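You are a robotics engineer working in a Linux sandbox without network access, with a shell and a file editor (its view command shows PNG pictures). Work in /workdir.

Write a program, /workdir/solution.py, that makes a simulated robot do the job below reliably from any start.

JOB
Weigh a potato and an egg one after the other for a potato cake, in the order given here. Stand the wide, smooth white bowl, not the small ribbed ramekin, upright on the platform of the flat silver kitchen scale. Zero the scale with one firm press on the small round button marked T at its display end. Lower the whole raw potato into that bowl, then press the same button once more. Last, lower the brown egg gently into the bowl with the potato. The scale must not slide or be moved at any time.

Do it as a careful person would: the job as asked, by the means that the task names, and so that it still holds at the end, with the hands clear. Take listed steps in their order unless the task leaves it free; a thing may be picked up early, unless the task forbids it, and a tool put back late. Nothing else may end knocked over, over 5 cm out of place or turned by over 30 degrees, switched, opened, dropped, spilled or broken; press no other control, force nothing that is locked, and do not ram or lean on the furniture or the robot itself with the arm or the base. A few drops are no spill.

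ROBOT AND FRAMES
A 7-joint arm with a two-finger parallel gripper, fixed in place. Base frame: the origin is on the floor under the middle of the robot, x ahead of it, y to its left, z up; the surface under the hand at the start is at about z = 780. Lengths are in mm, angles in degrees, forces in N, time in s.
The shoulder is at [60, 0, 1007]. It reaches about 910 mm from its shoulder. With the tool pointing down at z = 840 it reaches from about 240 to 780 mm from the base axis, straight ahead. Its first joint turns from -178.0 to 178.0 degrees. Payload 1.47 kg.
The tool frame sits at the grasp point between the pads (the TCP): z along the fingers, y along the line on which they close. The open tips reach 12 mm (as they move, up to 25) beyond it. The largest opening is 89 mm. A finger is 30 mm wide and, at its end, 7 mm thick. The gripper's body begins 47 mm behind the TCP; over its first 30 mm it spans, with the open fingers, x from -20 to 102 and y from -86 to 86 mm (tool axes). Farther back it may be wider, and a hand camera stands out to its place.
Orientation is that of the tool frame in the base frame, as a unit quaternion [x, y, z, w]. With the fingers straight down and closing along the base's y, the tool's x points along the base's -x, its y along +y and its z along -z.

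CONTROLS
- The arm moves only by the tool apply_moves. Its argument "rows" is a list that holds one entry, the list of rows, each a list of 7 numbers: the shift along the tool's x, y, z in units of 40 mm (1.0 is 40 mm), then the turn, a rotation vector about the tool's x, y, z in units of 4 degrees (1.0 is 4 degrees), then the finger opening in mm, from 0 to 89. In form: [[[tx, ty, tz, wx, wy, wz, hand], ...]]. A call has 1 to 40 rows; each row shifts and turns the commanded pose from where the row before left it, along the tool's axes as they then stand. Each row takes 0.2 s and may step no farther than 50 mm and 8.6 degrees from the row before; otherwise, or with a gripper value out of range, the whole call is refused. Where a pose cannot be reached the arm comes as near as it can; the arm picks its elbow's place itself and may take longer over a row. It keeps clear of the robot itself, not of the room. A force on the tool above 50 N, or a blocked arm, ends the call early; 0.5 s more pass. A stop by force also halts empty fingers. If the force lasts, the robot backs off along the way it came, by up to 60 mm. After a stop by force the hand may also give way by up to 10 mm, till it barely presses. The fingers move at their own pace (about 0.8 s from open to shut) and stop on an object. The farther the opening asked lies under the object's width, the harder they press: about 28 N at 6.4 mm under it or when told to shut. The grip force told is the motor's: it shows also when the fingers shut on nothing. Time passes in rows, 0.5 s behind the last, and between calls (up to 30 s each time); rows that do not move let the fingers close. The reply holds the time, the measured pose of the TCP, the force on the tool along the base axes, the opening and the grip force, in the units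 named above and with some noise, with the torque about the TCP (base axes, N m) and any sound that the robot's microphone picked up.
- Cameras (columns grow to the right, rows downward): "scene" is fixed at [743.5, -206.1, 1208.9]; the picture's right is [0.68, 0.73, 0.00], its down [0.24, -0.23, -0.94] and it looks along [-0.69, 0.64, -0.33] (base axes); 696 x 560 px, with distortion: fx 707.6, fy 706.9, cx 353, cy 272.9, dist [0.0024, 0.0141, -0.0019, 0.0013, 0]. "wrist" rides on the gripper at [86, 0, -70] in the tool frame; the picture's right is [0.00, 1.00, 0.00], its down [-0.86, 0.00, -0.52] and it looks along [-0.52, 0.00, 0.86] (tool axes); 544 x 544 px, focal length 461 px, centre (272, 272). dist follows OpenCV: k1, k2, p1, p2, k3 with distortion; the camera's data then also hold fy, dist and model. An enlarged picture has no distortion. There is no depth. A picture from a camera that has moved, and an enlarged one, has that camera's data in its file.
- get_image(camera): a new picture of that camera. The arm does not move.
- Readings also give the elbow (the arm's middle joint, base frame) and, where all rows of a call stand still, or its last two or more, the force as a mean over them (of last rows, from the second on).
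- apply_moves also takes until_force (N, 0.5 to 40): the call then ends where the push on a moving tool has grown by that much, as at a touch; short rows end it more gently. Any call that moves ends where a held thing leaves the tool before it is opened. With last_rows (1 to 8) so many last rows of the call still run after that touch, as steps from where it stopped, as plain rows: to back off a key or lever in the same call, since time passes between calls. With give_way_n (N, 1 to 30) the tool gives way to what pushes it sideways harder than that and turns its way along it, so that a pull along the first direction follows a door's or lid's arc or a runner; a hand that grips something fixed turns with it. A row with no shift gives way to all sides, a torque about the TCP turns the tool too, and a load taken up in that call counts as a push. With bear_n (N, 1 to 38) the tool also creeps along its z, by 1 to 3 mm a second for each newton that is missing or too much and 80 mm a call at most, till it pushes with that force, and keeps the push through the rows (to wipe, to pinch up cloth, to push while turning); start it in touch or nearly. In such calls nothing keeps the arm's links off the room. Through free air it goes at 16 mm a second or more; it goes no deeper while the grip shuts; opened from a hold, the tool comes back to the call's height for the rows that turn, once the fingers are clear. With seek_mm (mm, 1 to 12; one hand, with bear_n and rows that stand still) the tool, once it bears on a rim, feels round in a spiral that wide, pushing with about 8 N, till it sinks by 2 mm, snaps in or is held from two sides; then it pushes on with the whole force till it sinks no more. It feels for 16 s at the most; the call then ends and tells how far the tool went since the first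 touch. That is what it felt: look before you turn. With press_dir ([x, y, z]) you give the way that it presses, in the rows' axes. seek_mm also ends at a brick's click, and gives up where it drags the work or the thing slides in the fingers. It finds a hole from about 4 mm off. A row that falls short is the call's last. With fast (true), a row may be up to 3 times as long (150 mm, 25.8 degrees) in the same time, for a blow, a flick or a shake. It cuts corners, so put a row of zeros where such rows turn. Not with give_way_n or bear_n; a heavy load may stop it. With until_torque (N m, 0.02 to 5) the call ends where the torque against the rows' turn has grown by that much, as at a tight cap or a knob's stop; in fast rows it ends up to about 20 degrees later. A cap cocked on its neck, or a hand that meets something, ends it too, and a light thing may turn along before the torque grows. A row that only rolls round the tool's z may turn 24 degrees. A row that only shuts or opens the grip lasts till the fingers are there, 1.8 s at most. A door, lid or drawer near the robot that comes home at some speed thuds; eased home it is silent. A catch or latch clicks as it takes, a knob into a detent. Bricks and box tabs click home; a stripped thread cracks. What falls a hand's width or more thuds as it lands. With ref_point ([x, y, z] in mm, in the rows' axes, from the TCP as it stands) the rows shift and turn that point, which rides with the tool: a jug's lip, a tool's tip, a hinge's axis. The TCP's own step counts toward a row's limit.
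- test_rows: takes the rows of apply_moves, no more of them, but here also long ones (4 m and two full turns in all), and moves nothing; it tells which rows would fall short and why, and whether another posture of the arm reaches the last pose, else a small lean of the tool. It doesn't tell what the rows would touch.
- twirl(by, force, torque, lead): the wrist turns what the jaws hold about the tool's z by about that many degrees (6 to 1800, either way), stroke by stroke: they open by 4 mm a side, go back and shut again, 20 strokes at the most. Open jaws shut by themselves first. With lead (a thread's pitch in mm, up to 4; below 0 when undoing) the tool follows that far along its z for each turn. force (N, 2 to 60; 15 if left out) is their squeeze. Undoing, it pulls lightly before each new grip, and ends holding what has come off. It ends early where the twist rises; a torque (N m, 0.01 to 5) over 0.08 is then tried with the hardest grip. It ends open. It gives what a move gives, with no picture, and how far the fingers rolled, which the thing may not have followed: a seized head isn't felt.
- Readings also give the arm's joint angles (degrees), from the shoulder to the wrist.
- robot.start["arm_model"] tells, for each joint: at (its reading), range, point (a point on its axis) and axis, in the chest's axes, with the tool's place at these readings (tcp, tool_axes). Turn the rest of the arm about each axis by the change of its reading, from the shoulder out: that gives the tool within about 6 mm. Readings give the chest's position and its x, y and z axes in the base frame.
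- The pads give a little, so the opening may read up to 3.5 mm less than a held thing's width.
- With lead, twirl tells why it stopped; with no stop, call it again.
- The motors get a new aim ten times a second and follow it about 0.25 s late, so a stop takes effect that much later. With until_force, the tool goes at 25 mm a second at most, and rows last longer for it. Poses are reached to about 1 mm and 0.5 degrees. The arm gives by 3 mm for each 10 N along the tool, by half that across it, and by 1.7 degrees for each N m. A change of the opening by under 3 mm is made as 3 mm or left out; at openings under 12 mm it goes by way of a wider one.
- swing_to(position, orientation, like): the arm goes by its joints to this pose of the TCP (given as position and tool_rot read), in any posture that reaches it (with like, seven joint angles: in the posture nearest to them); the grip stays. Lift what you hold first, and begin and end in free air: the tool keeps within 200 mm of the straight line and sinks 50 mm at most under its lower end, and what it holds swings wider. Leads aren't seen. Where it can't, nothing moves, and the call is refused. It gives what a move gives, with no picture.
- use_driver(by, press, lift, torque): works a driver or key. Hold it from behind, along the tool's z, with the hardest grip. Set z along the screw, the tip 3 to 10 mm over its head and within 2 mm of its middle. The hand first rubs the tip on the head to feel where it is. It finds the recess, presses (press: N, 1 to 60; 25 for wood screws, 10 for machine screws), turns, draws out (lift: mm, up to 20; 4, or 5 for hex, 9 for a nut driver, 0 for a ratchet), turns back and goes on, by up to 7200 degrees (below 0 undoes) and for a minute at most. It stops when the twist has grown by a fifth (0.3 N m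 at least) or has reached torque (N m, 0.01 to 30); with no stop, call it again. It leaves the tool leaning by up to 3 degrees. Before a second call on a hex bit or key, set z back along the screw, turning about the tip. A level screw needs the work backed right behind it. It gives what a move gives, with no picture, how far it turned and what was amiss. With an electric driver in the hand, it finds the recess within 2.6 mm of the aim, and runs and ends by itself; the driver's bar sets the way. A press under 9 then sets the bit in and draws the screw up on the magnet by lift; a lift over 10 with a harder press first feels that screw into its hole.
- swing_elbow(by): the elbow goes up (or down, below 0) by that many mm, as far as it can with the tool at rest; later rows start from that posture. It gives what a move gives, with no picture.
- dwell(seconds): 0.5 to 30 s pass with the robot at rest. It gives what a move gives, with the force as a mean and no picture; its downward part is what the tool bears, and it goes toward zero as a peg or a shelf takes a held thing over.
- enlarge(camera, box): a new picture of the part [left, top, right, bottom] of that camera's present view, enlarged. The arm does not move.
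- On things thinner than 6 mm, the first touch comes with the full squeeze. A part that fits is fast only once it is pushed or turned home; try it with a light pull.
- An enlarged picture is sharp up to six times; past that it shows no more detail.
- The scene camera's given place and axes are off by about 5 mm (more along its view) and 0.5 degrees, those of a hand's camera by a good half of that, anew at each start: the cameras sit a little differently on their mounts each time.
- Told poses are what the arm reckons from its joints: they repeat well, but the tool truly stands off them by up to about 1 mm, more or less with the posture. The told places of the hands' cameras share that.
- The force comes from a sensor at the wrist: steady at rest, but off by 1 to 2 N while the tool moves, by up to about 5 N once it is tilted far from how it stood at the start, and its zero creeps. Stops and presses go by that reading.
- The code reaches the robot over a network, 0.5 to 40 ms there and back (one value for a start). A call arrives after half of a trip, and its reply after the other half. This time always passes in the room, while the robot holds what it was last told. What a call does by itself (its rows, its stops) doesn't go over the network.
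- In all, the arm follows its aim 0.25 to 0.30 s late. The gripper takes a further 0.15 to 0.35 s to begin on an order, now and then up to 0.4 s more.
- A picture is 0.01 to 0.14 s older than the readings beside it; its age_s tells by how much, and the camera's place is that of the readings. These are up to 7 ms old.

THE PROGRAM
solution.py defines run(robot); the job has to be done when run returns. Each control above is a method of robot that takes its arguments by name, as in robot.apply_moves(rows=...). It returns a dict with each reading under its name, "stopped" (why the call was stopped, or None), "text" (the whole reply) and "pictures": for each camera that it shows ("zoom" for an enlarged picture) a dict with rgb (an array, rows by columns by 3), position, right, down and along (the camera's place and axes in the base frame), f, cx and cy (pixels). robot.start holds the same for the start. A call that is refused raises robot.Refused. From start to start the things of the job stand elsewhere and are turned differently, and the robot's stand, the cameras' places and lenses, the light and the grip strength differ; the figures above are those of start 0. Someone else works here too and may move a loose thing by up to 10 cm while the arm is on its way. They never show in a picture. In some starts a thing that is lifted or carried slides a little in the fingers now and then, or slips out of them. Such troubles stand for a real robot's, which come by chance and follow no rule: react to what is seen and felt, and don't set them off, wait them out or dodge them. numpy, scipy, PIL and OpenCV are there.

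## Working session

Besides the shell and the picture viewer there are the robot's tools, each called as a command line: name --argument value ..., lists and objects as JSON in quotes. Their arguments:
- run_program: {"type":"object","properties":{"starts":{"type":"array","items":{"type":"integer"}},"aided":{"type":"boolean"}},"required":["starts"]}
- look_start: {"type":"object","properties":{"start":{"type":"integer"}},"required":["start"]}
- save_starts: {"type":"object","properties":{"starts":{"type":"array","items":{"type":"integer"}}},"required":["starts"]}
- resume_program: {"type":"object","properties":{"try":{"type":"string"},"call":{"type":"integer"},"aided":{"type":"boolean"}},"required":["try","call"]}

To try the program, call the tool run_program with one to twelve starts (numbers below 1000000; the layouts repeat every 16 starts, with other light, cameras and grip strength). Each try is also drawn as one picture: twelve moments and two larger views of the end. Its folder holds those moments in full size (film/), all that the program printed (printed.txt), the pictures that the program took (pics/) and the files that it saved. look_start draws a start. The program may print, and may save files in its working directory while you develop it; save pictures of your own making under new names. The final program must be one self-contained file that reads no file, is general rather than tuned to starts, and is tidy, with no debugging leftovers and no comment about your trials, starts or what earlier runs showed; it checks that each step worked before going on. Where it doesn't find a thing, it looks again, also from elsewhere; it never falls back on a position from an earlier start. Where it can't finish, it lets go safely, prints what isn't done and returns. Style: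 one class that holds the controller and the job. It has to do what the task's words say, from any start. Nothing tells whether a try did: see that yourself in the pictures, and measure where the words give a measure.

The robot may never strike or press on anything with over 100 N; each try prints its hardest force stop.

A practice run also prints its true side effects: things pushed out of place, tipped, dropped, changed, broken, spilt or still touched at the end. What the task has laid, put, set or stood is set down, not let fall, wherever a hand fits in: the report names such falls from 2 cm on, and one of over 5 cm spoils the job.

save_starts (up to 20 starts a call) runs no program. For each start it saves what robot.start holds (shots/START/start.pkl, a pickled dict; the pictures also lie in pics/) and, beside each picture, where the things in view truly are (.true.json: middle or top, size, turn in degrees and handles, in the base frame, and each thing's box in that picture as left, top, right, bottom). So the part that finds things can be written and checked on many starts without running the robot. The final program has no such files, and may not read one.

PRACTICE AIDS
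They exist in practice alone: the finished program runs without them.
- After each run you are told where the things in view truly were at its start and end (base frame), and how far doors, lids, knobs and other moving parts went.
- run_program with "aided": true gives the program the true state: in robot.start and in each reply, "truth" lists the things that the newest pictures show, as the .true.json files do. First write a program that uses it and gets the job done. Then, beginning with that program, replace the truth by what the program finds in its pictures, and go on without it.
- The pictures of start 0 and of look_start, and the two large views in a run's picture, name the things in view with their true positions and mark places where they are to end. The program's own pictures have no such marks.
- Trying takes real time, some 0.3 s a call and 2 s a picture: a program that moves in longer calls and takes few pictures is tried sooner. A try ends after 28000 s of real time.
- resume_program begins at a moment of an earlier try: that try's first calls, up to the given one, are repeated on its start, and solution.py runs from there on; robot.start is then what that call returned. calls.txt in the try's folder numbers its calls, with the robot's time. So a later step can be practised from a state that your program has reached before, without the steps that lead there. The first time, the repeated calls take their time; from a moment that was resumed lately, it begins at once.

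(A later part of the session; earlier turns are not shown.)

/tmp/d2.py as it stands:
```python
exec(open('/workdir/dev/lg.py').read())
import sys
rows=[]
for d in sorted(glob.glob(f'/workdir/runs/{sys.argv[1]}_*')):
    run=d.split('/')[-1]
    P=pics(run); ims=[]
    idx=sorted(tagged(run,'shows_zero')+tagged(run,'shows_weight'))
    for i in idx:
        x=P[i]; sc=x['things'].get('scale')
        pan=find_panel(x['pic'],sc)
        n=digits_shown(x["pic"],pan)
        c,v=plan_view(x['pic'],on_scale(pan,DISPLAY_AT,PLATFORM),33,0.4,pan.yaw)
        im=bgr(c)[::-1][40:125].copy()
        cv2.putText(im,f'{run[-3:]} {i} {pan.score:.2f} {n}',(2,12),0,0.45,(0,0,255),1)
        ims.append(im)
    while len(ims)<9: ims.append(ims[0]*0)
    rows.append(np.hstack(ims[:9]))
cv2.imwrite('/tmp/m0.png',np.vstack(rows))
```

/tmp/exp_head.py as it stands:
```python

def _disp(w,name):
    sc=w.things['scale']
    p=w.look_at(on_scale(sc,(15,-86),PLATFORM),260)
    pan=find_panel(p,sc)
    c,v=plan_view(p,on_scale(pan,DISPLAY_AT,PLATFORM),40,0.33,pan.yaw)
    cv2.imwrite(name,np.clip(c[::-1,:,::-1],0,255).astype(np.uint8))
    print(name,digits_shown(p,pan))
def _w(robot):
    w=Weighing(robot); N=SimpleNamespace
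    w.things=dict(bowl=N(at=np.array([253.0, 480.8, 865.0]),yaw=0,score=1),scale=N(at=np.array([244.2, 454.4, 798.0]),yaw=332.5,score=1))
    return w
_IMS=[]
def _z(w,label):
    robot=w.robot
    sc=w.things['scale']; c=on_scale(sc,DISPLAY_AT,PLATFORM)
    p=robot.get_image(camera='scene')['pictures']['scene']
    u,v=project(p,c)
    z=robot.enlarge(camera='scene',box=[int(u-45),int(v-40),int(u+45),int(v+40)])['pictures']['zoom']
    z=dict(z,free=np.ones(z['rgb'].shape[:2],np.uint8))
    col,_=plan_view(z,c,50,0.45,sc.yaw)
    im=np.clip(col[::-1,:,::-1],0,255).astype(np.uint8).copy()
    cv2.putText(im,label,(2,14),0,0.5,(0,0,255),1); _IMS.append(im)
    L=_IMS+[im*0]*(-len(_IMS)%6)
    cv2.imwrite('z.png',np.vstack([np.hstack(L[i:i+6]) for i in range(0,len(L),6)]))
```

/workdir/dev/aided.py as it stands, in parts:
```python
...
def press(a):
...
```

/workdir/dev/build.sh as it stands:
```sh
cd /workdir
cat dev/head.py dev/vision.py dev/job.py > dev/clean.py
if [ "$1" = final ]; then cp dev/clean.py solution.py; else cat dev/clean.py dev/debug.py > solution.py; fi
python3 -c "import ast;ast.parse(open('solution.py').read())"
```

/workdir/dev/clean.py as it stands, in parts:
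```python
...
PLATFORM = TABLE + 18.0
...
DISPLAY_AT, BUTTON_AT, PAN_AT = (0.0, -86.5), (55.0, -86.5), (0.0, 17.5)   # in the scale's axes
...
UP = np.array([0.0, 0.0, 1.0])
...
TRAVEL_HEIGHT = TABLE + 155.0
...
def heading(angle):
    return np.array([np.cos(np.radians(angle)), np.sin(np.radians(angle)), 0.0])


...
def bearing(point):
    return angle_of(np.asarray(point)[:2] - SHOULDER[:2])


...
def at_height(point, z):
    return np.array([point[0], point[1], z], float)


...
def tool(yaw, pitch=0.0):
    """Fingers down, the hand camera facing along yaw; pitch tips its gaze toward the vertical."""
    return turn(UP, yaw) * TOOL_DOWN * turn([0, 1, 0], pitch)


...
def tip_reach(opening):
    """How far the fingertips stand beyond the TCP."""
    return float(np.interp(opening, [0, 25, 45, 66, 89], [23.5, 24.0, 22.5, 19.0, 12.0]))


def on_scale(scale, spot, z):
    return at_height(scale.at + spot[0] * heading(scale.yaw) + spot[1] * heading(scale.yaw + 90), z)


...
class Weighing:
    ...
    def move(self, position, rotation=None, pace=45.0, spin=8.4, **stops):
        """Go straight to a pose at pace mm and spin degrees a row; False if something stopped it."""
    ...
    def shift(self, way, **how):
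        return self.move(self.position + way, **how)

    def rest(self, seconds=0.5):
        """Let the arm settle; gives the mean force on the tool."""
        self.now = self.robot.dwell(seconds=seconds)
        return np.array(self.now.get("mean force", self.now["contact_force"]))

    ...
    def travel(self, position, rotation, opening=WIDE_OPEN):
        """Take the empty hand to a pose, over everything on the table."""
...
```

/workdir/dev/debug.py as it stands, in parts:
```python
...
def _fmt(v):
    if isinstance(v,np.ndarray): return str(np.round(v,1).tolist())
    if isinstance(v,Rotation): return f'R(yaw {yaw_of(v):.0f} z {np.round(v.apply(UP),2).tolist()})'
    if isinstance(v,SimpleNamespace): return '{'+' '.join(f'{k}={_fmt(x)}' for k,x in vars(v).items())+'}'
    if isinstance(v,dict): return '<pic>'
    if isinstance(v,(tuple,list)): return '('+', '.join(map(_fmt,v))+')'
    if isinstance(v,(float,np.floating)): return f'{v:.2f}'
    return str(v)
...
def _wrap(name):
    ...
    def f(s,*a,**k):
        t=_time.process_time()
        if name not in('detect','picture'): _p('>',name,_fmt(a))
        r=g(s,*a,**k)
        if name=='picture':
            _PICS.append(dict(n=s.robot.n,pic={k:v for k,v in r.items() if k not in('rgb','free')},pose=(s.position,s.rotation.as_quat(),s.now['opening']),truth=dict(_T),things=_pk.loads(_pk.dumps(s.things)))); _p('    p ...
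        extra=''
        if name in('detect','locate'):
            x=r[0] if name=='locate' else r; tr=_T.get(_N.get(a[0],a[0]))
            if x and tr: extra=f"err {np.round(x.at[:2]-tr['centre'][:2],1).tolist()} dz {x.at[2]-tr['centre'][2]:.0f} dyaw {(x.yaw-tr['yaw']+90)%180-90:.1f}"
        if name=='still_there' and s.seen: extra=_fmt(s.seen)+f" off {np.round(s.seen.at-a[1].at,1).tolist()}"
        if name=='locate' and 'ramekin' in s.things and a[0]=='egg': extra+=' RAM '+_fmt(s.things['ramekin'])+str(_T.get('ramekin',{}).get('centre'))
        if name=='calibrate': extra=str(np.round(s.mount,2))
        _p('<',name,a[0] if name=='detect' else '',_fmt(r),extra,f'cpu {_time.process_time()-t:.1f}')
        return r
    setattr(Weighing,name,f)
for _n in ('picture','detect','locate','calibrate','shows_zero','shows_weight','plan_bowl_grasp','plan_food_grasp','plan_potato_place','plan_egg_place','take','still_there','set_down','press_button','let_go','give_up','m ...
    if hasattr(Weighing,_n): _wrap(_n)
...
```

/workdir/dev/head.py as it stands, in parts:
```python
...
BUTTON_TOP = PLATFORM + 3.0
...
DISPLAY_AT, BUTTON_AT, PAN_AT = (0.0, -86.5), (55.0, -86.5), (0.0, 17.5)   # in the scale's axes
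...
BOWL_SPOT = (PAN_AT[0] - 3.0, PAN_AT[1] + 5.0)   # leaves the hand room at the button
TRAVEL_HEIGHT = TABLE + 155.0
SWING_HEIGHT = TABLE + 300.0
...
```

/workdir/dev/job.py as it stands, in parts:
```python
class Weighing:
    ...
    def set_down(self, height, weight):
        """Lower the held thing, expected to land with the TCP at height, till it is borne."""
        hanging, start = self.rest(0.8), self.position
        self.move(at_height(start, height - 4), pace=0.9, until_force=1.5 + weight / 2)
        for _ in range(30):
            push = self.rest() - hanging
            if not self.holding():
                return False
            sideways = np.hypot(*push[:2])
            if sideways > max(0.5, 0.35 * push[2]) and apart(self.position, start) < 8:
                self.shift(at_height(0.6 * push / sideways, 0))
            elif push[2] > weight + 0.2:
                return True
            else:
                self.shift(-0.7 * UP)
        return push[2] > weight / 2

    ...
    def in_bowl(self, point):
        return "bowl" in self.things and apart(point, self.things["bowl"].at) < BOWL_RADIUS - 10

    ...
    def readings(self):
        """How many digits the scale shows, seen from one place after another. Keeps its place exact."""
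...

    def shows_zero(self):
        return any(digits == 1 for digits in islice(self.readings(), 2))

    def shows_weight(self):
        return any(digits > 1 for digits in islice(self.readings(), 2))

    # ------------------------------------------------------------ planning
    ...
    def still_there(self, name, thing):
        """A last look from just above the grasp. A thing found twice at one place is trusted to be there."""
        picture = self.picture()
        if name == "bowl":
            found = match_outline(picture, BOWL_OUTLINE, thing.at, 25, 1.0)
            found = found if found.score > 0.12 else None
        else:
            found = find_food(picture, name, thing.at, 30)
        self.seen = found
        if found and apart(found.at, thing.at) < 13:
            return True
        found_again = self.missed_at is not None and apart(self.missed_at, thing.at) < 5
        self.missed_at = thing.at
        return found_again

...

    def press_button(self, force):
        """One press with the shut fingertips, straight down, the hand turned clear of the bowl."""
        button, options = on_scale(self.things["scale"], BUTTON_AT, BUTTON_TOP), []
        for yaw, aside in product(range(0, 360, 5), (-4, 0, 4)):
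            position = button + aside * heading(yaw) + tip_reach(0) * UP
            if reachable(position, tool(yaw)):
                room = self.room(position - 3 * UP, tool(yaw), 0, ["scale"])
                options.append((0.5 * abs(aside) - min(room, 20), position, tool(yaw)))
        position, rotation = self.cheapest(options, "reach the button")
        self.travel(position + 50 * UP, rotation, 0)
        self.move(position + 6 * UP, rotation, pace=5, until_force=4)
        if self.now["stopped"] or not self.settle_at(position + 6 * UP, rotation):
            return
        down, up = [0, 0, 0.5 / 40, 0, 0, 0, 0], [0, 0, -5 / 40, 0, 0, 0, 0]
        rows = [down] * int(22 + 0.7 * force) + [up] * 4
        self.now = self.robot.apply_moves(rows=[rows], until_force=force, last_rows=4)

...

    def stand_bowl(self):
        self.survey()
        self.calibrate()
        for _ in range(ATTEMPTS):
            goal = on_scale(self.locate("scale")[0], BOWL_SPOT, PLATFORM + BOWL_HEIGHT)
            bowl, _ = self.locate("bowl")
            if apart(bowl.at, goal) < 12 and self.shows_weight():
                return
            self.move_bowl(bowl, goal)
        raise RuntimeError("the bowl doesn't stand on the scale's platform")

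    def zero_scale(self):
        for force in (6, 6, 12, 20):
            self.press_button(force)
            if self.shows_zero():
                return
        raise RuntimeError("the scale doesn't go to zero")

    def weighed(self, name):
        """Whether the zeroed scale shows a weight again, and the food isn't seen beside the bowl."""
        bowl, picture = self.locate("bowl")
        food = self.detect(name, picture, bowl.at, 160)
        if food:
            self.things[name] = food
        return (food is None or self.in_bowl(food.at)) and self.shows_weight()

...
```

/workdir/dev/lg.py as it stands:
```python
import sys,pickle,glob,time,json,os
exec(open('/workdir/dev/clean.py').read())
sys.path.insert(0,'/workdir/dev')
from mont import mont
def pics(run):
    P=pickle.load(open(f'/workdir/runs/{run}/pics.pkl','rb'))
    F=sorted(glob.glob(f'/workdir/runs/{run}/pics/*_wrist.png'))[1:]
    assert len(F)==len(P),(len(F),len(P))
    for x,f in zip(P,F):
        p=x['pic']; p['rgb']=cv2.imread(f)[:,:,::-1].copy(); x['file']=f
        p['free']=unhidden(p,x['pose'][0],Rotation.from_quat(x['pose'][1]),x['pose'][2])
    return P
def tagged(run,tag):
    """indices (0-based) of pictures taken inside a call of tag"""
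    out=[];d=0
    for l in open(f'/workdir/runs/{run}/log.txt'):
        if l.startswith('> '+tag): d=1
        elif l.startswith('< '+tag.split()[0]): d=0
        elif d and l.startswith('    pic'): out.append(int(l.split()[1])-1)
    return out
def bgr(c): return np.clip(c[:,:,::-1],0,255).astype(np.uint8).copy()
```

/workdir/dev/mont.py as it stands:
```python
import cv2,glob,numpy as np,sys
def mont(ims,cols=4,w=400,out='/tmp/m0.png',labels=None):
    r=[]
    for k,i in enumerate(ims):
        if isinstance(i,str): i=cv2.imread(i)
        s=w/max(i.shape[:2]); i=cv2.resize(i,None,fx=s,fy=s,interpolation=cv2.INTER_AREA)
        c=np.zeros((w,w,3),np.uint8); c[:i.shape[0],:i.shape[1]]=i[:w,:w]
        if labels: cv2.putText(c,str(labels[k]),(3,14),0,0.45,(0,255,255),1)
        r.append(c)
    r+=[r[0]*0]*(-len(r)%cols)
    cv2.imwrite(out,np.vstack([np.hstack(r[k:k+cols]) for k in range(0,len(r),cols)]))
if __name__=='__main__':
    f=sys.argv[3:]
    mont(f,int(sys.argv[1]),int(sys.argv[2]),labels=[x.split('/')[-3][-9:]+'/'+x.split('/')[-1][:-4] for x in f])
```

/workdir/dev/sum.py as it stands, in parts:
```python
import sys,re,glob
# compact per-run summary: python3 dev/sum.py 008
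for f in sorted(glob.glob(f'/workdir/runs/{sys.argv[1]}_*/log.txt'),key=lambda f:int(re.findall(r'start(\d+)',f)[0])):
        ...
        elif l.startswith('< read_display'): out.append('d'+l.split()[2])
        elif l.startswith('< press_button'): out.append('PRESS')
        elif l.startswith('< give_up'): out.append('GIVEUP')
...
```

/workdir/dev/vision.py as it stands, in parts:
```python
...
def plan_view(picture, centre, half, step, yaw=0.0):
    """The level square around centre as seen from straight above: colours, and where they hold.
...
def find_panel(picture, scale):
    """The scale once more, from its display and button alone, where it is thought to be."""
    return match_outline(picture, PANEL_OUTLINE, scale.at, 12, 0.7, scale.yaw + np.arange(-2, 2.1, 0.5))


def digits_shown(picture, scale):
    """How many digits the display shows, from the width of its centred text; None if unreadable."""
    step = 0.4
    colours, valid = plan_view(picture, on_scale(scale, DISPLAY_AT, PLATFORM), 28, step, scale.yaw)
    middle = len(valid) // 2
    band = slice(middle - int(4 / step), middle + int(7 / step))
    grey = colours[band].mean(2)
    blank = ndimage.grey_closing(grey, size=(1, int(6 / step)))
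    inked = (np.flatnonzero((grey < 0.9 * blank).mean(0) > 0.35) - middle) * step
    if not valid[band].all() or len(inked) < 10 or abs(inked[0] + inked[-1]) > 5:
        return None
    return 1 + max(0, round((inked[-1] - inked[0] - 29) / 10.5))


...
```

View /workdir/runs/014_start103/z.png

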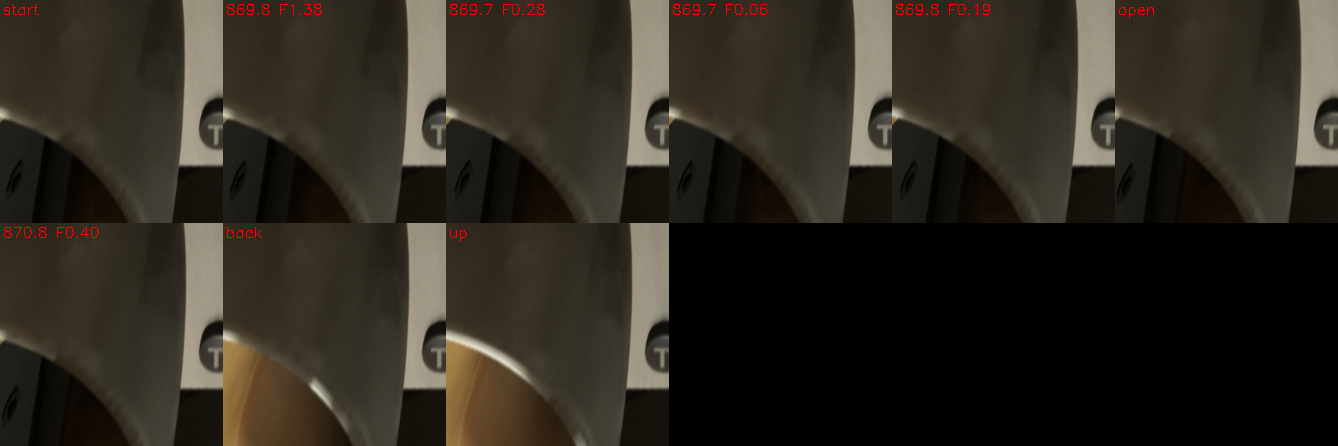

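View /workdir/runs/014_start103/a.png

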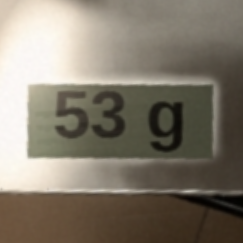

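```bash
cd /workdir && python3 - <<'E'
import glob,re
# last forces of each set_down in run 010/011
for f in sorted(glob.glob('runs/011_*/log.txt')):
    L=open(f).read().split('\n'); out=[]
    for i,l in enumerate(L):
        if l.startswith('> set_down'): s=i
        if l.startswith('< set_down'):
            D=[x for x in L[s:i] if 'dwell' in x]
            F=lambda x:eval(re.search(r' F (\[[^\]]*\])',x)[1])
            P=lambda x:eval(re.search(r'(\[[^\]]*\])',x)[1])
            a=[x for x in L[i:i+12] if x.strip().startswith('#')][:2]
            out.append(f'n={len(D)-1} push={F(D[-1])[2]-F(D[0])[2]:.1f} dz={P(D[-1])[2]-P(D[1])[2]:.1f} after={F(a[0])[2]-F(D[0])[2]:.1f},{F(a[1])[2]-F(D[0])[2]:.1f}')
    print(f[9:17],' | '.join(out))
E
```

```text
start100 n=4 push=4.0 dz=-0.9 after=3.7,3.4 | n=4 push=4.0 dz=-0.1 after=1.8,1.7 | n=26 push=3.0 dz=-5.7 after=1.6,0.4
start101 n=6 push=4.7 dz=-1.6 after=2.7,2.9 | n=13 push=2.6 dz=-2.1 after=2.2,1.4 | n=28 push=2.9 dz=-8.1 after=1.2,0.5
start102 n=4 push=4.0 dz=-1.1 after=2.6,3.3 | n=8 push=4.3 dz=-1.8 after=1.7,1.5 | n=23 push=3.1 dz=-9.5 after=1.8,0.6
start103 n=4 push=3.7 dz=-1.3 after=3.9,3.4 | n=9 push=4.2 dz=-2.2 after=1.8,1.7 | n=20 push=3.1 dz=-6.3 after=1.5,0.5
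start104 n=4 push=4.5 dz=-0.9 after=2.9,3.3 | n=10 push=4.0 dz=-2.1 after=1.6,1.5 | n=28 push=3.0 dz=-8.4 after=1.4,0.7
start105 n=4 push=4.4 dz=-0.9 after=2.9,3.2 | n=13 push=3.7 dz=-3.8 after=2.3,1.6 | n=12 push=3.0 dz=-4.0 after=1.3,0.5
start106 n=4 push=4.5 dz=-1.2 after=3.2,3.6 | n=5 push=2.9 dz=-1.5 after=2.5,1.6 | n=24 push=2.8 dz=-9.5 after=1.2,0.3
start107 n=7 push=4.2 dz=-3.4 after=2.9,3.3 | n=4 push=3.7 dz=-0.9 after=1.6,1.5 | n=17 push=3.0 dz=-4.3 after=1.6,0.7
start108 n=4 push=4.4 dz=-0.6 after=2.9,3.4 | n=3 push=3.9 dz=0.0 after=1.6,1.6 | n=6 push=2.3 dz=-1.5 after=1.1,0.5
start109 n=7 push=5.7 dz=-3.1 after=2.6,3.0 | n=6 push=3.8 dz=-1.8 after=1.5,1.4 | n=21 push=2.3 dz=-6.6 after=1.1,0.6
start110 n=4 push=4.3 dz=-0.9 after=2.8,3.1 | n=2 push=1.7 dz=0.0 after=2.3,1.7 | n=26 push=2.4 dz=-11.0 after=1.4,0.4
start111 n=3 push=4.2 dz=-0.7 after=3.0,3.3 | n=4 push=2.8 dz=-1.1 after=1.8,1.5 | n=22 push=1.9 dz=-6.6 after=0.5,0.5
```

```bash
cd /workdir && cat dev/clean.py /tmp/exp_head.py > solution.py; cat >> solution.py <<'E'
def run(robot):
    w=_w(robot)
    out=[]
    def touch(p,f,name):
        rot=tool(bearing(p)-180)
        w.travel(at_height(p,TRAVEL_HEIGHT),rot,0)
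        w.move(p+(tip_reach(0)+12)*UP,rot,pace=8); a=w.rest()
        w.move(p+(tip_reach(0)-8)*UP,rot,pace=0.6,until_force=f); print(name,w.position,w.rest()-a)
        w.shift(15*UP,pace=3)
        _disp(w,name+'.png'); out.append(cv2.imread(name+'.png'))
    _disp(w,'0.png'); out.append(cv2.imread('0.png'))
    touch(on_scale(w.things['scale'],(-62,-92),PLATFORM),1.5,'body')
    touch(np.array([253,479,865.])+72.5*heading(200),1.5,'rim')
    touch(np.array([295,469,877.]),1.5,'egg')
    cv2.imwrite('z.png',np.hstack(out))
E
```

```text
(no output)
```

resume_program --try "011_start103" --call 267 --aided true

```text
start 103: the program ran to its end; ended at 474 s after 45 calls; force stops 0; side effects: none; picture: runs/015_start103/film.png
truly, at the start (base frame, mm): serving dish middle [545.0, 239.0, 814.0], turned -140.0 degrees; kitchen scale pan top [253.0, 470.0, 798.0], turned -27.0 degrees; kitchen scale tare button middle [254.0, 352.0, 799.0], slid to -0.0 (shut 0.0, open 2.0); potato middle [67.0, 549.0, 806.0], turned 173.0 degrees; egg middle [523.0, 498.0, 813.0], turned -53.0 degrees; kitchen scale middle [244.0, 454.0, 789.0], turned -27.0 degrees
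truly, at the end (base frame, mm): serving dish middle [253.0, 479.0, 832.0], turned -141.0 degrees; kitchen scale tare button middle [254.0, 352.0, 799.0], slid to -0.0 (shut 0.0, open 2.0); potato middle [243.0, 482.0, 833.0], turned -108.0 degrees; egg middle [293.0, 464.0, 846.0], turned -3.0 degrees; kitchen scale middle [244.0, 454.0, 789.0], turned -27.0 degrees; ramekin middle [510.0, 510.0, 803.0], turned -46.0 degrees; teaspoon middle [261.0, 757.0, 787.0], turned -33.0 degrees
truly, parts that move: kitchen scale tare button slides from 0 (shut) to 2 (open) mm: -0 at the start, -0 to -0 on the way, -0 at the end
0.png 3
body [147.1 402.3 822.2] [ 0.03 -0.23  0.38]
body.png 2
rim [185.  454.2 890.2] [ 0.09 -0.21  0.17]
rim.png 2
egg [295.2 469.6 894.5] [-0.08 -0.07  0.1 ]
egg.png 2
```

View /workdir/runs/015_start103/z.png

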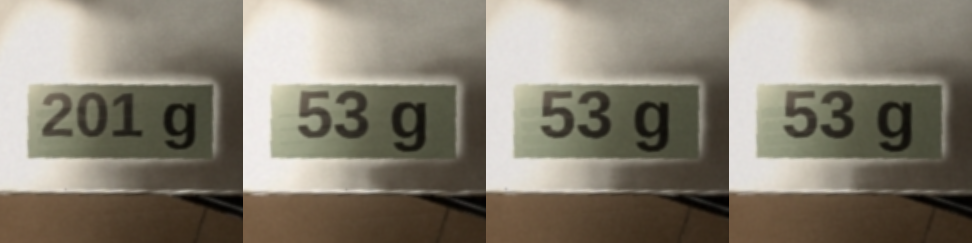

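```bash
cd /workdir && python3 - <<'E'
import re
def sub(f,a,b):
    s=open(f).read(); assert s.count(a)==1,(f,a,s.count(a)); open(f,'w').write(s.replace(a,b))
sub('dev/vision.py','''    if not valid[band].all() or len(inked) < 10 or abs(inked[0] + inked[-1]) > 5:
        return None
    return 1 + max(0, round((inked[-1] - inked[0] - 29) / 10.5))''','''    if not valid[band].all() or len(inked) < 10 or abs(inked[0] + inked[-1]) > 12:
        return None
    return 1 + max(0, round((2 * np.abs(inked).max() - 29) / 10.5))''')
E
bash dev/build.sh; cat > /tmp/d3.py <<'E'
exec(open('/workdir/dev/lg.py').read())
import collections
R=collections.defaultdict(list)
for d in sorted(glob.glob('/workdir/runs/0[01]*')):
    run=d.split('/')[-1]
    if run[:3] not in('008','009','010','011'): continue
    try: P=pics(run)
    except Exception as e: continue
    stage=0; cur=None; k=-1
    for l in open(d+'/log.txt'):
        if l.startswith('> shows_zero'): cur=1
        elif l.startswith('> weighed (egg'): stage=1
        elif l.startswith('> shows_weight'): cur=2 if stage else 3
        elif l.startswith('< shows'): cur=None
        elif cur and l.startswith('    pic'):
            x=P[int(l.split()[1])-1]; pan=find_panel(x['pic'],x['things']['scale'])
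            step=0.4
            colours, valid = plan_view(x['pic'], on_scale(pan, DISPLAY_AT, PLATFORM), 28, step, pan.yaw)
            middle = len(valid) // 2; band = slice(middle - int(4 / step), middle + int(7 / step))
            grey = colours[band].mean(2); blank = ndimage.grey_closing(grey, size=(1, int(6 / step)))
            inked = (np.flatnonzero((grey < 0.9 * blank).mean(0) > 0.35) - middle) * step
            R[cur].append((round(2*np.abs(inked).max(),1) if len(inked) else 0,digits_shown(x['pic'],pan),round(pan.score,2),run))
for c,v in R.items():
    print(c,len(v),collections.Counter(x[1] for x in v),'width',np.percentile([x[0] for x in v],[0,5,50,95,100]),[x for x in v if x[1]!=c])
E
python3 /tmp/d3.py
```

```text
3 34 Counter({3: 34}) width [48.8 48.8 48.8 50.4 50.4] []
1 26 Counter({1: 26}) width [28.8 28.8 29.6 31.2 31.2] []
2 13 Counter({2: 11, None: 1, 3: 1}) width [40.   40.48 40.8  44.48 48.8 ] [(np.float64(40.8), None, 0.79, '011_start100'), (np.float64(48.8), 3, 0.92, '011_start103')]
```

```bash
cd /workdir && python3 - <<'E'
def sub(f,a,b):
    s=open(f).read(); assert s.count(a)==1,(f,a,s.count(a)); open(f,'w').write(s.replace(a,b))
J='dev/job.py'
sub(J,'''    def shows_zero(self):
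        return any(digits == 1 for digits in islice(self.readings(), 2))

    def shows_weight(self):
        return any(digits > 1 for digits in islice(self.readings(), 2))
''','''    def shows(self, *digits):
        return any(count in digits for count in islice(self.readings(), 2))
''')
sub(J,'''    def press_button(self, force):
        """One press with the shut fingertips, straight down, the hand turned clear of the bowl."""
        button, options = on_scale(self.things["scale"], BUTTON_AT, BUTTON_TOP), []
        for yaw, aside in product(range(0, 360, 5), (-4, 0, 4)):
            position = button + aside * heading(yaw) + tip_reach(0) * UP
''','''    def press(self, spot, height, force):
        """One press on the scale with the shut fingertips, straight down, the hand turned clear of the bowl."""
        target, options = on_scale(self.things["scale"], spot, height), []
        for yaw, aside in product(range(0, 360, 5), (-4, 0, 4)):
            position = target + aside * heading(yaw) + tip_reach(0) * UP
''')
sub(J,'"reach the button"','"reach the scale\'s display end"')
sub(J,'''    def stand_bowl(self):
''','''    def shows_weight(self, name):
        """Whether the scale shows a weight; a display stuck at an unlikely one gets a light tap beside it."""
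        if self.shows(GRAM_DIGITS[name]):
            return True
        self.press(BARE_SPOT, PLATFORM, 1.5)
        return self.shows(2, 3)

    def stand_bowl(self):
''')
sub(J,'''and self.shows_weight():
                return
            self.move_bowl''','''and self.shows_weight("bowl"):
                return
            self.move_bowl''')
sub(J,'''            self.press_button(force)
            if self.shows_zero():''','''            self.press(BUTTON_AT, BUTTON_TOP, force)
            if self.shows(1):''')
sub(J,'''self.in_bowl(food.at)) and self.shows_weight()''','''self.in_bowl(food.at)) and self.shows_weight(name)''')
sub(J,'''        self.seen = found
''','')
sub(J,'''        for _ in range(30):
            push''','''        for _ in range(50):
            push''')
H='dev/head.py'
sub(H,'''TRAVEL_HEIGHT =''','''BARE_SPOT = (-58.0, -90.0)                       # on the scale's top, across the display from the button
GRAM_DIGITS = {"bowl": 3, "potato": 3, "egg": 2}
TRAVEL_HEIGHT =''')
D='dev/debug.py'
sub(D,'''        if name=='still_there' and s.seen: extra=_fmt(s.seen)+f" off {np.round(s.seen.at-a[1].at,1).tolist()}"\n''','')
sub(D,"'shows_zero','shows_weight'","'shows'")
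sub(D,"'press_button'","'press'")
sub('dev/sum.py',"'< press_button'","'< press'")
E
sed -i "s/tagged(run,'shows_zero')+tagged(run,'shows_weight')/tagged(run,'shows')/" /tmp/d2.py
bash dev/build.sh; grep -n "shows\|press" dev/job.py
```

```text
157:        """The thing as this picture shows it within that distance of near, or None."""
246:        """How many digits the scale shows, seen from one place after another. Keeps its place exact."""
260:    def shows(self, *digits):
466:    def press(self, spot, height, force):
467:        """One press on the scale with the shut fingertips, straight down, the hand turned clear of the bowl."""
485:    def shows_weight(self, name):
486:        """Whether the scale shows a weight; a display stuck at an unlikely one gets a light tap beside it."""
487:        if self.shows(GRAM_DIGITS[name]):
489:        self.press(BARE_SPOT, PLATFORM, 1.5)
490:        return self.shows(2, 3)
498:            if apart(bowl.at, goal) < 12 and self.shows_weight("bowl"):
505:            self.press(BUTTON_AT, BUTTON_TOP, force)
506:            if self.shows(1):
511:        """Whether the zeroed scale shows a weight again, and the food isn't seen beside the bowl."""
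516:        return (food is None or self.in_bowl(food.at)) and self.shows_weight(name)
```

run_program --starts '[103,200,201,202,203,204,205,206,207,208,209,210]' --aided true

```text
start 103: the program ran to its end; ended at 433 s after 294 calls; force stops 0; side effects: none; picture: runs/016_start103/film.png
truly, at the start (base frame, mm): serving dish middle [545.0, 239.0, 814.0], turned -140.0 degrees; kitchen scale pan top [253.0, 470.0, 798.0], turned -27.0 degrees; kitchen scale tare button middle [254.0, 352.0, 799.0], slid to -0.0 (shut 0.0, open 2.0); potato middle [67.0, 549.0, 806.0], turned 173.0 degrees; egg middle [523.0, 498.0, 813.0], turned -53.0 degrees; kitchen scale middle [244.0, 454.0, 789.0], turned -27.0 degrees
truly, at the end (base frame, mm): serving dish middle [253.0, 477.0, 832.0], turned -140.0 degrees; kitchen scale tare button middle [254.0, 352.0, 799.0], slid to -0.0 (shut 0.0, open 2.0); potato middle [245.0, 481.0, 834.0], turned -108.0 degrees; egg middle [291.0, 455.0, 855.0], turned -44.0 degrees; kitchen scale middle [244.0, 454.0, 789.0], turned -27.0 degrees; ramekin middle [510.0, 510.0, 803.0], turned -45.0 degrees
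truly, parts that move: kitchen scale tare button slides from 0 (shut) to 2 (open) mm: -0 at the start, -0 to -0 on the way, -0 at the end
Done: the potato and the egg are weighed and lie in the bowl on the scale.

start 200: the program ran to its end; ended at 337 s after 228 calls; force stops 0; side effects: none; picture: runs/016_start200/film.png
truly, at the start (base frame, mm): serving dish middle [481.0, 240.0, 814.0], turned -125.0 degrees; kitchen scale pan top [243.0, 495.0, 798.0], turned -37.0 degrees; kitchen scale tare button middle [224.0, 378.0, 799.0], slid to -0.0 (shut 0.0, open 2.0); potato middle [27.0, 604.0, 806.0], turned 56.0 degrees; egg middle [487.0, 463.0, 813.0], turned -53.0 degrees; kitchen scale middle [232.0, 480.0, 789.0], turned -37.0 degrees; ramekin middle [474.0, 474.0, 803.0], turned -45.0 degrees
truly, at the end (base frame, mm): serving dish middle [247.0, 500.0, 832.0], turned -126.0 degrees; kitchen scale tare button middle [224.0, 378.0, 799.0], slid to -0.0 (shut 0.0, open 2.0); potato middle [239.0, 502.0, 833.0], turned 75.0 degrees; egg middle [283.0, 479.0, 853.0], turned -53.0 degrees; kitchen scale middle [232.0, 480.0, 789.0], turned -37.0 degrees; ramekin middle [473.0, 474.0, 803.0], turned -45.0 degrees; teaspoon middle [226.0, 721.0, 787.0], turned -33.0 degrees
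truly, parts that move: kitchen scale tare button slides from 0 (shut) to 2 (open) mm: -0 at the start, -0 to -0 on the way, -0 at the end
Done: the potato and the egg are weighed and lie in the bowl on the scale.

start 201: the program ran to its end; ended at 339 s after 226 calls; force stops 0; side effects: none; picture: runs/016_start201/film.png
truly, at the start (base frame, mm): serving dish middle [422.0, 333.0, 814.0], turned -42.0 degrees; kitchen scale pan top [274.0, 486.0, 798.0], turned -45.0 degrees; kitchen scale tare button middle [240.0, 374.0, 799.0], slid to -0.0 (shut 0.0, open 2.0); potato middle [70.0, 499.0, 806.0], turned 127.0 degrees; egg middle [488.0, 463.0, 813.0], turned -53.0 degrees; kitchen scale middle [262.0, 474.0, 789.0], turned -45.0 degrees; ramekin middle [474.0, 474.0, 803.0], turned -45.0 degrees; measuring jug middle [657.0, 397.0, 833.0], turned -20.0 degrees; salt spout flap middle [772.0, 531.0, 917.0], turned to -0.0 degrees (shut 0.0, open 55.0)
truly, at the end (base frame, mm): serving dish middle [277.0, 493.0, 832.0], turned -41.0 degrees; kitchen scale tare button middle [240.0, 374.0, 799.0], slid to -0.0 (shut 0.0, open 2.0); potato middle [268.0, 496.0, 833.0], turned -106.0 degrees; egg middle [319.0, 483.0, 853.0], turned -38.0 degrees; kitchen scale middle [262.0, 474.0, 789.0], turned -45.0 degrees; ramekin middle [474.0, 474.0, 803.0], turned -45.0 degrees; teaspoon middle [226.0, 721.0, 787.0], turned -33.0 degrees
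truly, parts that move: kitchen scale tare button slides from 0 (shut) to 2 (open) mm: -0 at the start, -0 to -0 on the way, -0 at the end; salt spout flap turns from 0 (shut) to 55 (open) degrees: -0 at the start, -0 to -0 on the way, -0 at the end
Done: the potato and the egg are weighed and lie in the bowl on the scale.

start 202: the program ran to its end; ended at 407 s after 263 calls; force stops 0; side effects: none; picture: runs/016_start202/film.png
truly, at the start (base frame, mm): serving dish middle [485.0, 144.0, 814.0], turned 13.0 degrees; kitchen scale pan top [242.0, 358.0, 798.0], turned -16.0 degrees; kitchen scale tare button middle [267.0, 243.0, 799.0], slid to -0.0 (shut 0.0, open 2.0); potato middle [138.0, 559.0, 806.0], turned -11.0 degrees; egg middle [488.0, 392.0, 813.0], turned -53.0 degrees; kitchen scale middle [237.0, 341.0, 789.0], turned -16.0 degrees
truly, at the end (base frame, mm): serving dish middle [243.0, 364.0, 832.0], turned 11.0 degrees; kitchen scale tare button middle [267.0, 243.0, 799.0], slid to -0.0 (shut 0.0, open 2.0); potato middle [234.0, 368.0, 833.0], turned 68.0 degrees; egg middle [279.0, 342.0, 852.0], turned -46.0 degrees; kitchen scale middle [237.0, 341.0, 789.0], turned -16.0 degrees; ramekin middle [474.0, 403.0, 803.0], turned -45.0 degrees
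truly, parts that move: kitchen scale tare button slides from 0 (shut) to 2 (open) mm: -0 at the start, -0 to -0 on the way, -0 at the end; salt spout flap turns from 0 (shut) to 55 (open) degrees: -0 at the start, -0 to -0 on the way, -0 at the end
Done: the potato and the egg are weighed and lie in the bowl on the scale.

start 203: the program ran to its end; ended at 384 s after 250 calls; force stops 0; side effects: none; picture: runs/016_start203/film.png
truly, at the start (base frame, mm): serving dish middle [510.0, 76.0, 814.0], turned -73.0 degrees; kitchen scale pan top [310.0, 451.0, 798.0], turned -45.0 degrees; kitchen scale tare button middle [275.0, 339.0, 799.0], slid to -0.0 (shut 0.0, open 2.0); potato middle [126.0, 515.0, 806.0], turned -44.0 degrees; egg middle [523.0, 427.0, 813.0], turned -53.0 degrees; kitchen scale middle [297.0, 439.0, 789.0], turned -45.0 degrees
truly, at the end (base frame, mm): serving dish middle [310.0, 455.0, 832.0], turned -72.0 degrees; kitchen scale tare button middle [275.0, 339.0, 799.0], slid to -0.0 (shut 0.0, open 2.0); potato middle [303.0, 457.0, 833.0], turned 68.0 degrees; egg middle [346.0, 432.0, 852.0], turned -48.0 degrees; kitchen scale middle [297.0, 439.0, 789.0], turned -45.0 degrees; ramekin middle [509.0, 438.0, 803.0], turned -45.0 degrees
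truly, parts that move: kitchen scale tare button slides from 0 (shut) to 2 (open) mm: -0 at the start, -0 to -0 on the way, -0 at the end
Done: the potato and the egg are weighed and lie in the bowl on the scale.

start 204: the program ran to its end; ended at 352 s after 234 calls; force stops 0; side effects: none; picture: runs/016_start204/film.png
truly, at the start (base frame, mm): serving dish middle [501.0, 229.0, 814.0], turned 138.0 degrees; kitchen scale pan top [239.0, 522.0, 798.0], turned -45.0 degrees; kitchen scale tare button middle [204.0, 409.0, 799.0], slid to -0.0 (shut 0.0, open 2.0); potato middle [61.0, 651.0, 806.0], turned 21.0 degrees; egg middle [452.0, 498.0, 813.0], turned -53.0 degrees; kitchen scale middle [226.0, 509.0, 789.0], turned -45.0 degrees; ramekin middle [438.0, 509.0, 803.0], turned -45.0 degrees
truly, at the end (base frame, mm): serving dish middle [242.0, 526.0, 832.0], turned 138.0 degrees; kitchen scale tare button middle [204.0, 409.0, 799.0], slid to -0.0 (shut 0.0, open 2.0); potato middle [235.0, 527.0, 832.0], turned 76.0 degrees; egg middle [283.0, 515.0, 855.0], turned -33.0 degrees; kitchen scale middle [226.0, 509.0, 789.0], turned -45.0 degrees; ramekin middle [438.0, 509.0, 803.0], turned -45.0 degrees; teaspoon middle [191.0, 757.0, 787.0], turned -33.0 degrees
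truly, parts that move: kitchen scale tare button slides from 0 (shut) to 2 (open) mm: -0 at the start, -0 to -0 on the way, -0 at the end
Done: the potato and the egg are weighed and lie in the bowl on the scale.

start 205: the program ran to its end; ended at 348 s after 242 calls; force stops 0; side effects: none; picture: runs/016_start205/film.png
truly, at the start (base frame, mm): serving dish middle [534.0, 188.0, 814.0], turned -165.0 degrees; kitchen scale pan top [274.0, 487.0, 798.0], turned -45.0 degrees; kitchen scale tare button middle [240.0, 374.0, 799.0], slid to -0.0 (shut 0.0, open 2.0); potato middle [39.0, 553.0, 806.0], turned -143.0 degrees; egg middle [487.0, 463.0, 813.0], turned -53.0 degrees; kitchen scale middle [261.0, 474.0, 789.0], turned -45.0 degrees
truly, at the end (base frame, mm): serving dish middle [276.0, 492.0, 832.0], turned -166.0 degrees; kitchen scale tare button middle [240.0, 374.0, 799.0], slid to -0.0 (shut 0.0, open 2.0); potato middle [268.0, 498.0, 834.0], turned -109.0 degrees; egg middle [313.0, 470.0, 856.0], turned -50.0 degrees; kitchen scale middle [261.0, 474.0, 789.0], turned -45.0 degrees; ramekin middle [474.0, 474.0, 803.0], turned -45.0 degrees; teaspoon middle [226.0, 721.0, 787.0], turned -33.0 degrees
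truly, parts that move: kitchen scale tare button slides from 0 (shut) to 2 (open) mm: -0 at the start, -0 to -0 on the way, -0 at the end
Done: the potato and the egg are weighed and lie in the bowl on the scale.

start 206: the program ran to its end; ended at 451 s after 296 calls; force stops 0; side effects: none; picture: runs/016_start206/film.png
truly, at the start (base frame, mm): serving dish middle [413.0, 221.0, 814.0], turned 176.0 degrees; kitchen scale pan top [180.0, 427.0, 798.0], turned -5.0 degrees; kitchen scale tare button middle [226.0, 319.0, 799.0], slid to -0.0 (shut 0.0, open 2.0); potato middle [70.0, 646.0, 806.0], turned -54.0 degrees; egg middle [452.0, 427.0, 813.0], turned -53.0 degrees; kitchen scale middle [179.0, 409.0, 789.0], turned -5.0 degrees
truly, at the end (base frame, mm): serving dish middle [182.0, 434.0, 832.0], turned 177.0 degrees; kitchen scale tare button middle [226.0, 319.0, 799.0], slid to -0.0 (shut 0.0, open 2.0); potato middle [176.0, 434.0, 832.0], turned 84.0 degrees; egg middle [223.0, 424.0, 855.0], turned -36.0 degrees; kitchen scale middle [179.0, 409.0, 789.0], turned -5.0 degrees; ramekin middle [439.0, 439.0, 803.0], turned -45.0 degrees; teaspoon middle [191.0, 686.0, 787.0], turned -33.0 degrees
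truly, parts that move: kitchen scale tare button slides from 0 (shut) to 2 (open) mm: -0 at the start, -0 to -0 on the way, -0 at the end; salt spout flap turns from 0 (shut) to 55 (open) degrees: -0 at the start, -0 to -0 on the way, -0 at the end
Done: the potato and the egg are weighed and lie in the bowl on the scale.

start 207: the program ran to its end; ended at 354 s after 234 calls; force stops 0; side effects: none; picture: runs/016_start207/film.png
truly, at the start (base frame, mm): serving dish middle [631.0, 173.0, 814.0], turned 135.0 degrees; kitchen scale pan top [315.0, 468.0, 798.0], turned -53.0 degrees; kitchen scale tare button middle [264.0, 362.0, 799.0], slid to -0.0 (shut 0.0, open 2.0); potato middle [184.0, 564.0, 806.0], turned 32.0 degrees; egg middle [523.0, 427.0, 813.0], turned -53.0 degrees; kitchen scale middle [300.0, 458.0, 789.0], turned -53.0 degrees
truly, at the end (base frame, mm): serving dish middle [318.0, 474.0, 832.0], turned 136.0 degrees; kitchen scale tare button middle [264.0, 362.0, 799.0], slid to -0.0 (shut 0.0, open 2.0); potato middle [310.0, 478.0, 833.0], turned 68.0 degrees; egg middle [355.0, 453.0, 852.0], turned -43.0 degrees; kitchen scale middle [300.0, 458.0, 789.0], turned -53.0 degrees; ramekin middle [508.0, 438.0, 803.0], turned -44.0 degrees; teaspoon middle [261.0, 686.0, 787.0], turned -33.0 degrees
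truly, parts that move: kitchen scale tare button slides from 0 (shut) to 2 (open) mm: -0 at the start, -0 to -0 on the way, -0 at the end
Done: the potato and the egg are weighed and lie in the bowl on the scale.

start 208: the program ran to its end; ended at 376 s after 255 calls; force stops 0; side effects: none; picture: runs/016_start208/film.png
truly, at the start (base frame, mm): serving dish middle [327.0, 224.0, 814.0], turned -107.0 degrees; kitchen scale pan top [203.0, 487.0, 798.0], turned -45.0 degrees; kitchen scale tare button middle [169.0, 374.0, 799.0], slid to -0.0 (shut 0.0, open 2.0); potato middle [33.0, 634.0, 806.0], turned -158.0 degrees; egg middle [417.0, 463.0, 813.0], turned -53.0 degrees; kitchen scale middle [191.0, 474.0, 789.0], turned -45.0 degrees; ramekin middle [403.0, 474.0, 803.0], turned -45.0 degrees
truly, at the end (base frame, mm): serving dish middle [207.0, 494.0, 832.0], turned -107.0 degrees; kitchen scale tare button middle [169.0, 374.0, 799.0], slid to -0.0 (shut 0.0, open 2.0); potato middle [197.0, 498.0, 834.0], turned -103.0 degrees; egg middle [248.0, 484.0, 854.0], turned -33.0 degrees; kitchen scale middle [191.0, 474.0, 789.0], turned -45.0 degrees; ramekin middle [403.0, 473.0, 803.0], turned -45.0 degrees; teaspoon middle [155.0, 721.0, 787.0], turned -33.0 degrees
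truly, parts that move: kitchen scale tare button slides from 0 (shut) to 2 (open) mm: -0 at the start, -0 to -0 on the way, -0 at the end; salt spout flap turns from 0 (shut) to 55 (open) degrees: -0 at the start, -0 to -0 on the way, -0 at the end
Done: the potato and the egg are weighed and lie in the bowl on the scale.

start 209: the program ran to its end; ended at 316 s after 210 calls; force stops 0; side effects: none; picture: runs/016_start209/film.png
truly, at the start (base frame, mm): serving dish middle [336.0, 334.0, 814.0], turned 163.0 degrees; kitchen scale pan top [274.0, 557.0, 798.0], turned -45.0 degrees; kitchen scale tare button middle [240.0, 445.0, 799.0], slid to -0.0 (shut 0.0, open 2.0); potato middle [-16.0, 648.0, 806.0], turned 61.0 degrees; egg middle [488.0, 533.0, 813.0], turned -53.0 degrees; kitchen scale middle [262.0, 544.0, 789.0], turned -45.0 degrees
truly, at the end (base frame, mm): serving dish middle [277.0, 562.0, 832.0], turned 165.0 degrees; kitchen scale tare button middle [240.0, 445.0, 799.0], slid to -0.0 (shut 0.0, open 2.0); potato middle [269.0, 565.0, 833.0], turned 76.0 degrees; egg middle [313.0, 540.0, 853.0], turned -54.0 degrees; kitchen scale middle [262.0, 544.0, 789.0], turned -45.0 degrees; ramekin middle [473.0, 543.0, 803.0], turned -44.0 degrees; teaspoon middle [226.0, 792.0, 787.0], turned -33.0 degrees
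truly, parts that move: kitchen scale tare button slides from 0 (shut) to 2 (open) mm: -0 at the start, -0 to -0 on the way, -0 at the end
Done: the potato and the egg are weighed and lie in the bowl on the scale.

start 210: the program ran to its end; ended at 327 s after 214 calls; force stops 0; side effects: none; picture: runs/016_start210/film.png
truly, at the start (base frame, mm): serving dish middle [483.0, 237.0, 814.0], turned 36.0 degrees; kitchen scale pan top [310.0, 522.0, 798.0], turned -45.0 degrees; kitchen scale tare button middle [275.0, 410.0, 799.0], slid to -0.0 (shut 0.0, open 2.0); potato middle [153.0, 595.0, 806.0], turned -49.0 degrees; egg middle [523.0, 498.0, 813.0], turned -53.0 degrees; kitchen scale middle [297.0, 509.0, 789.0], turned -45.0 degrees
truly, at the end (base frame, mm): serving dish middle [313.0, 526.0, 832.0], turned 35.0 degrees; kitchen scale tare button middle [275.0, 410.0, 799.0], slid to -0.0 (shut 0.0, open 2.0); potato middle [306.0, 528.0, 833.0], turned 70.0 degrees; egg middle [350.0, 505.0, 854.0], turned -48.0 degrees; kitchen scale middle [297.0, 509.0, 789.0], turned -45.0 degrees; ramekin middle [509.0, 508.0, 803.0], turned -45.0 degrees
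truly, parts that move: kitchen scale tare button slides from 0 (shut) to 2 (open) mm: -0 at the start, -0 to -0 on the way, -0 at the end
Done: the potato and the egg are weighed and lie in the bowl on the scale.
```

```bash
cd /workdir && python3 dev/sum.py 016; python3 /tmp/d2.py 016
```

```text
016_start103 |bowl GONE take:None |bowl take:3.31 set:T d3 <click> PRESS d1 |potato take:1.61 set:T d3 <click> PRESS d1 |egg take:0.55 set:T d2
      j1 14 115 j2 -36 51 j3 -52 32 j7 155  grip 11.9/27 | 66.1/17 | 41.6/10 |
016_start200 |bowl take:3.23 set:T d3 <click> PRESS d1 |potato take:1.65 set:T d3 <click> PRESS d1 |egg take:0.39 set:T d2
      j1 14 93 j2 -41 39 j3 -12 38 j7 144  grip 12.5/27 | 66.0/16 | 41.1/16 |
016_start201 |bowl take:3.30 set:T d3 <click> PRESS d1 |potato take:1.49 set:T d3 <click> PRESS d1 |egg take:0.63 set:T d2
      j1 7 96 j2 -40 39 j3 -20 34 j7 150  grip 12.4/28 | 66.0/26 | 41.2/18 |
016_start202 |bowl take:3.64 set:T d3 <click> PRESS d1 |potato take:1.44 set:T d3 <click> PRESS d1 |egg take:0.75 set:T d2
      j1 9 96 j2 -54 30 j3 -68 44 j7 155  grip 13.0/26 | 65.9/26 | 41.8/17 |
016_start203 |bowl take:3.20 set:T d3 <click> PRESS d1 |potato take:1.86 set:T d3 <click> PRESS d1 |egg take:0.77 set:T d2
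      j1 8 98 j2 -35 39 j3 -70 58 j7 148  grip 11.5/27 | 66.0/16 | 41.5/13 |
016_start204 |bowl take:3.57 set:T d3 <click> PRESS d1 |potato take:1.23 set:T d3 <click> PRESS d1 |egg take:0.81 set:T d2
      j1 24 92 j2 -34 45 j3 -18 40 j7 144  grip 12.0/27 | 65.9/24 | 41.2/16 |
016_start205 |bowl take:3.20 set:T d3 <click> PRESS d1 |potato take:1.86 set:T d3 <click> PRESS d1 |egg take:0.98 set:T d2
      j1 -13 120 j2 -40 40 j3 -71 42 j7 151  grip 11.6/28 | 66.0/13 | 41.1/13 |
016_start206 |bowl take:3.30 set:T d3 <click> PRESS d1 |potato take:1.36 set:T d3 <click> PRESS d1 |egg take:0.72 set:T d3 d3 PRESS d2
      j1 -31 99 j2 -44 44 j3 -71 41 j7 148  grip 12.8/27 | 66.0/16 | 41.2/16 |
016_start207 |bowl take:3.37 set:T d3 <click> PRESS d1 |potato take:1.65 set:T d3 <click> PRESS d1 |egg take:0.74 set:T d2
      j1 3 95 j2 -39 39 j3 -71 39 j7 152  grip 12.7/28 | 65.9/27 | 41.6/17 |
016_start208 |bowl take:3.46 set:T d3 <click> PRESS d1 |potato take:1.59 set:T d3 <click> PRESS d1 |egg take:0.80 set:T d2
      j1 30 96 j2 -59 41 j3 -17 36 j7 144  grip 12.0/28 | 66.0/13 | 41.2/11 |
016_start209 |bowl take:3.42 set:T d3 <click> PRESS d1 |potato take:1.39 set:T d3 <click> PRESS d1 |egg take:1.24 set:T d2
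      j1 28 91 j2 -41 52 j3 -20 38 j7 142  grip 12.8/27 | 65.9/23 | 41.2/24 |
016_start210 |bowl take:3.39 set:T d3 <click> PRESS d1 |potato take:1.86 set:T d3 <click> PRESS d1 |egg take:0.89 set:T d2
      j1 23 78 j2 -32 51 j3 -3 36 j7 143  grip 11.9/28 | 66.1/21 | 41.2/17 |
```

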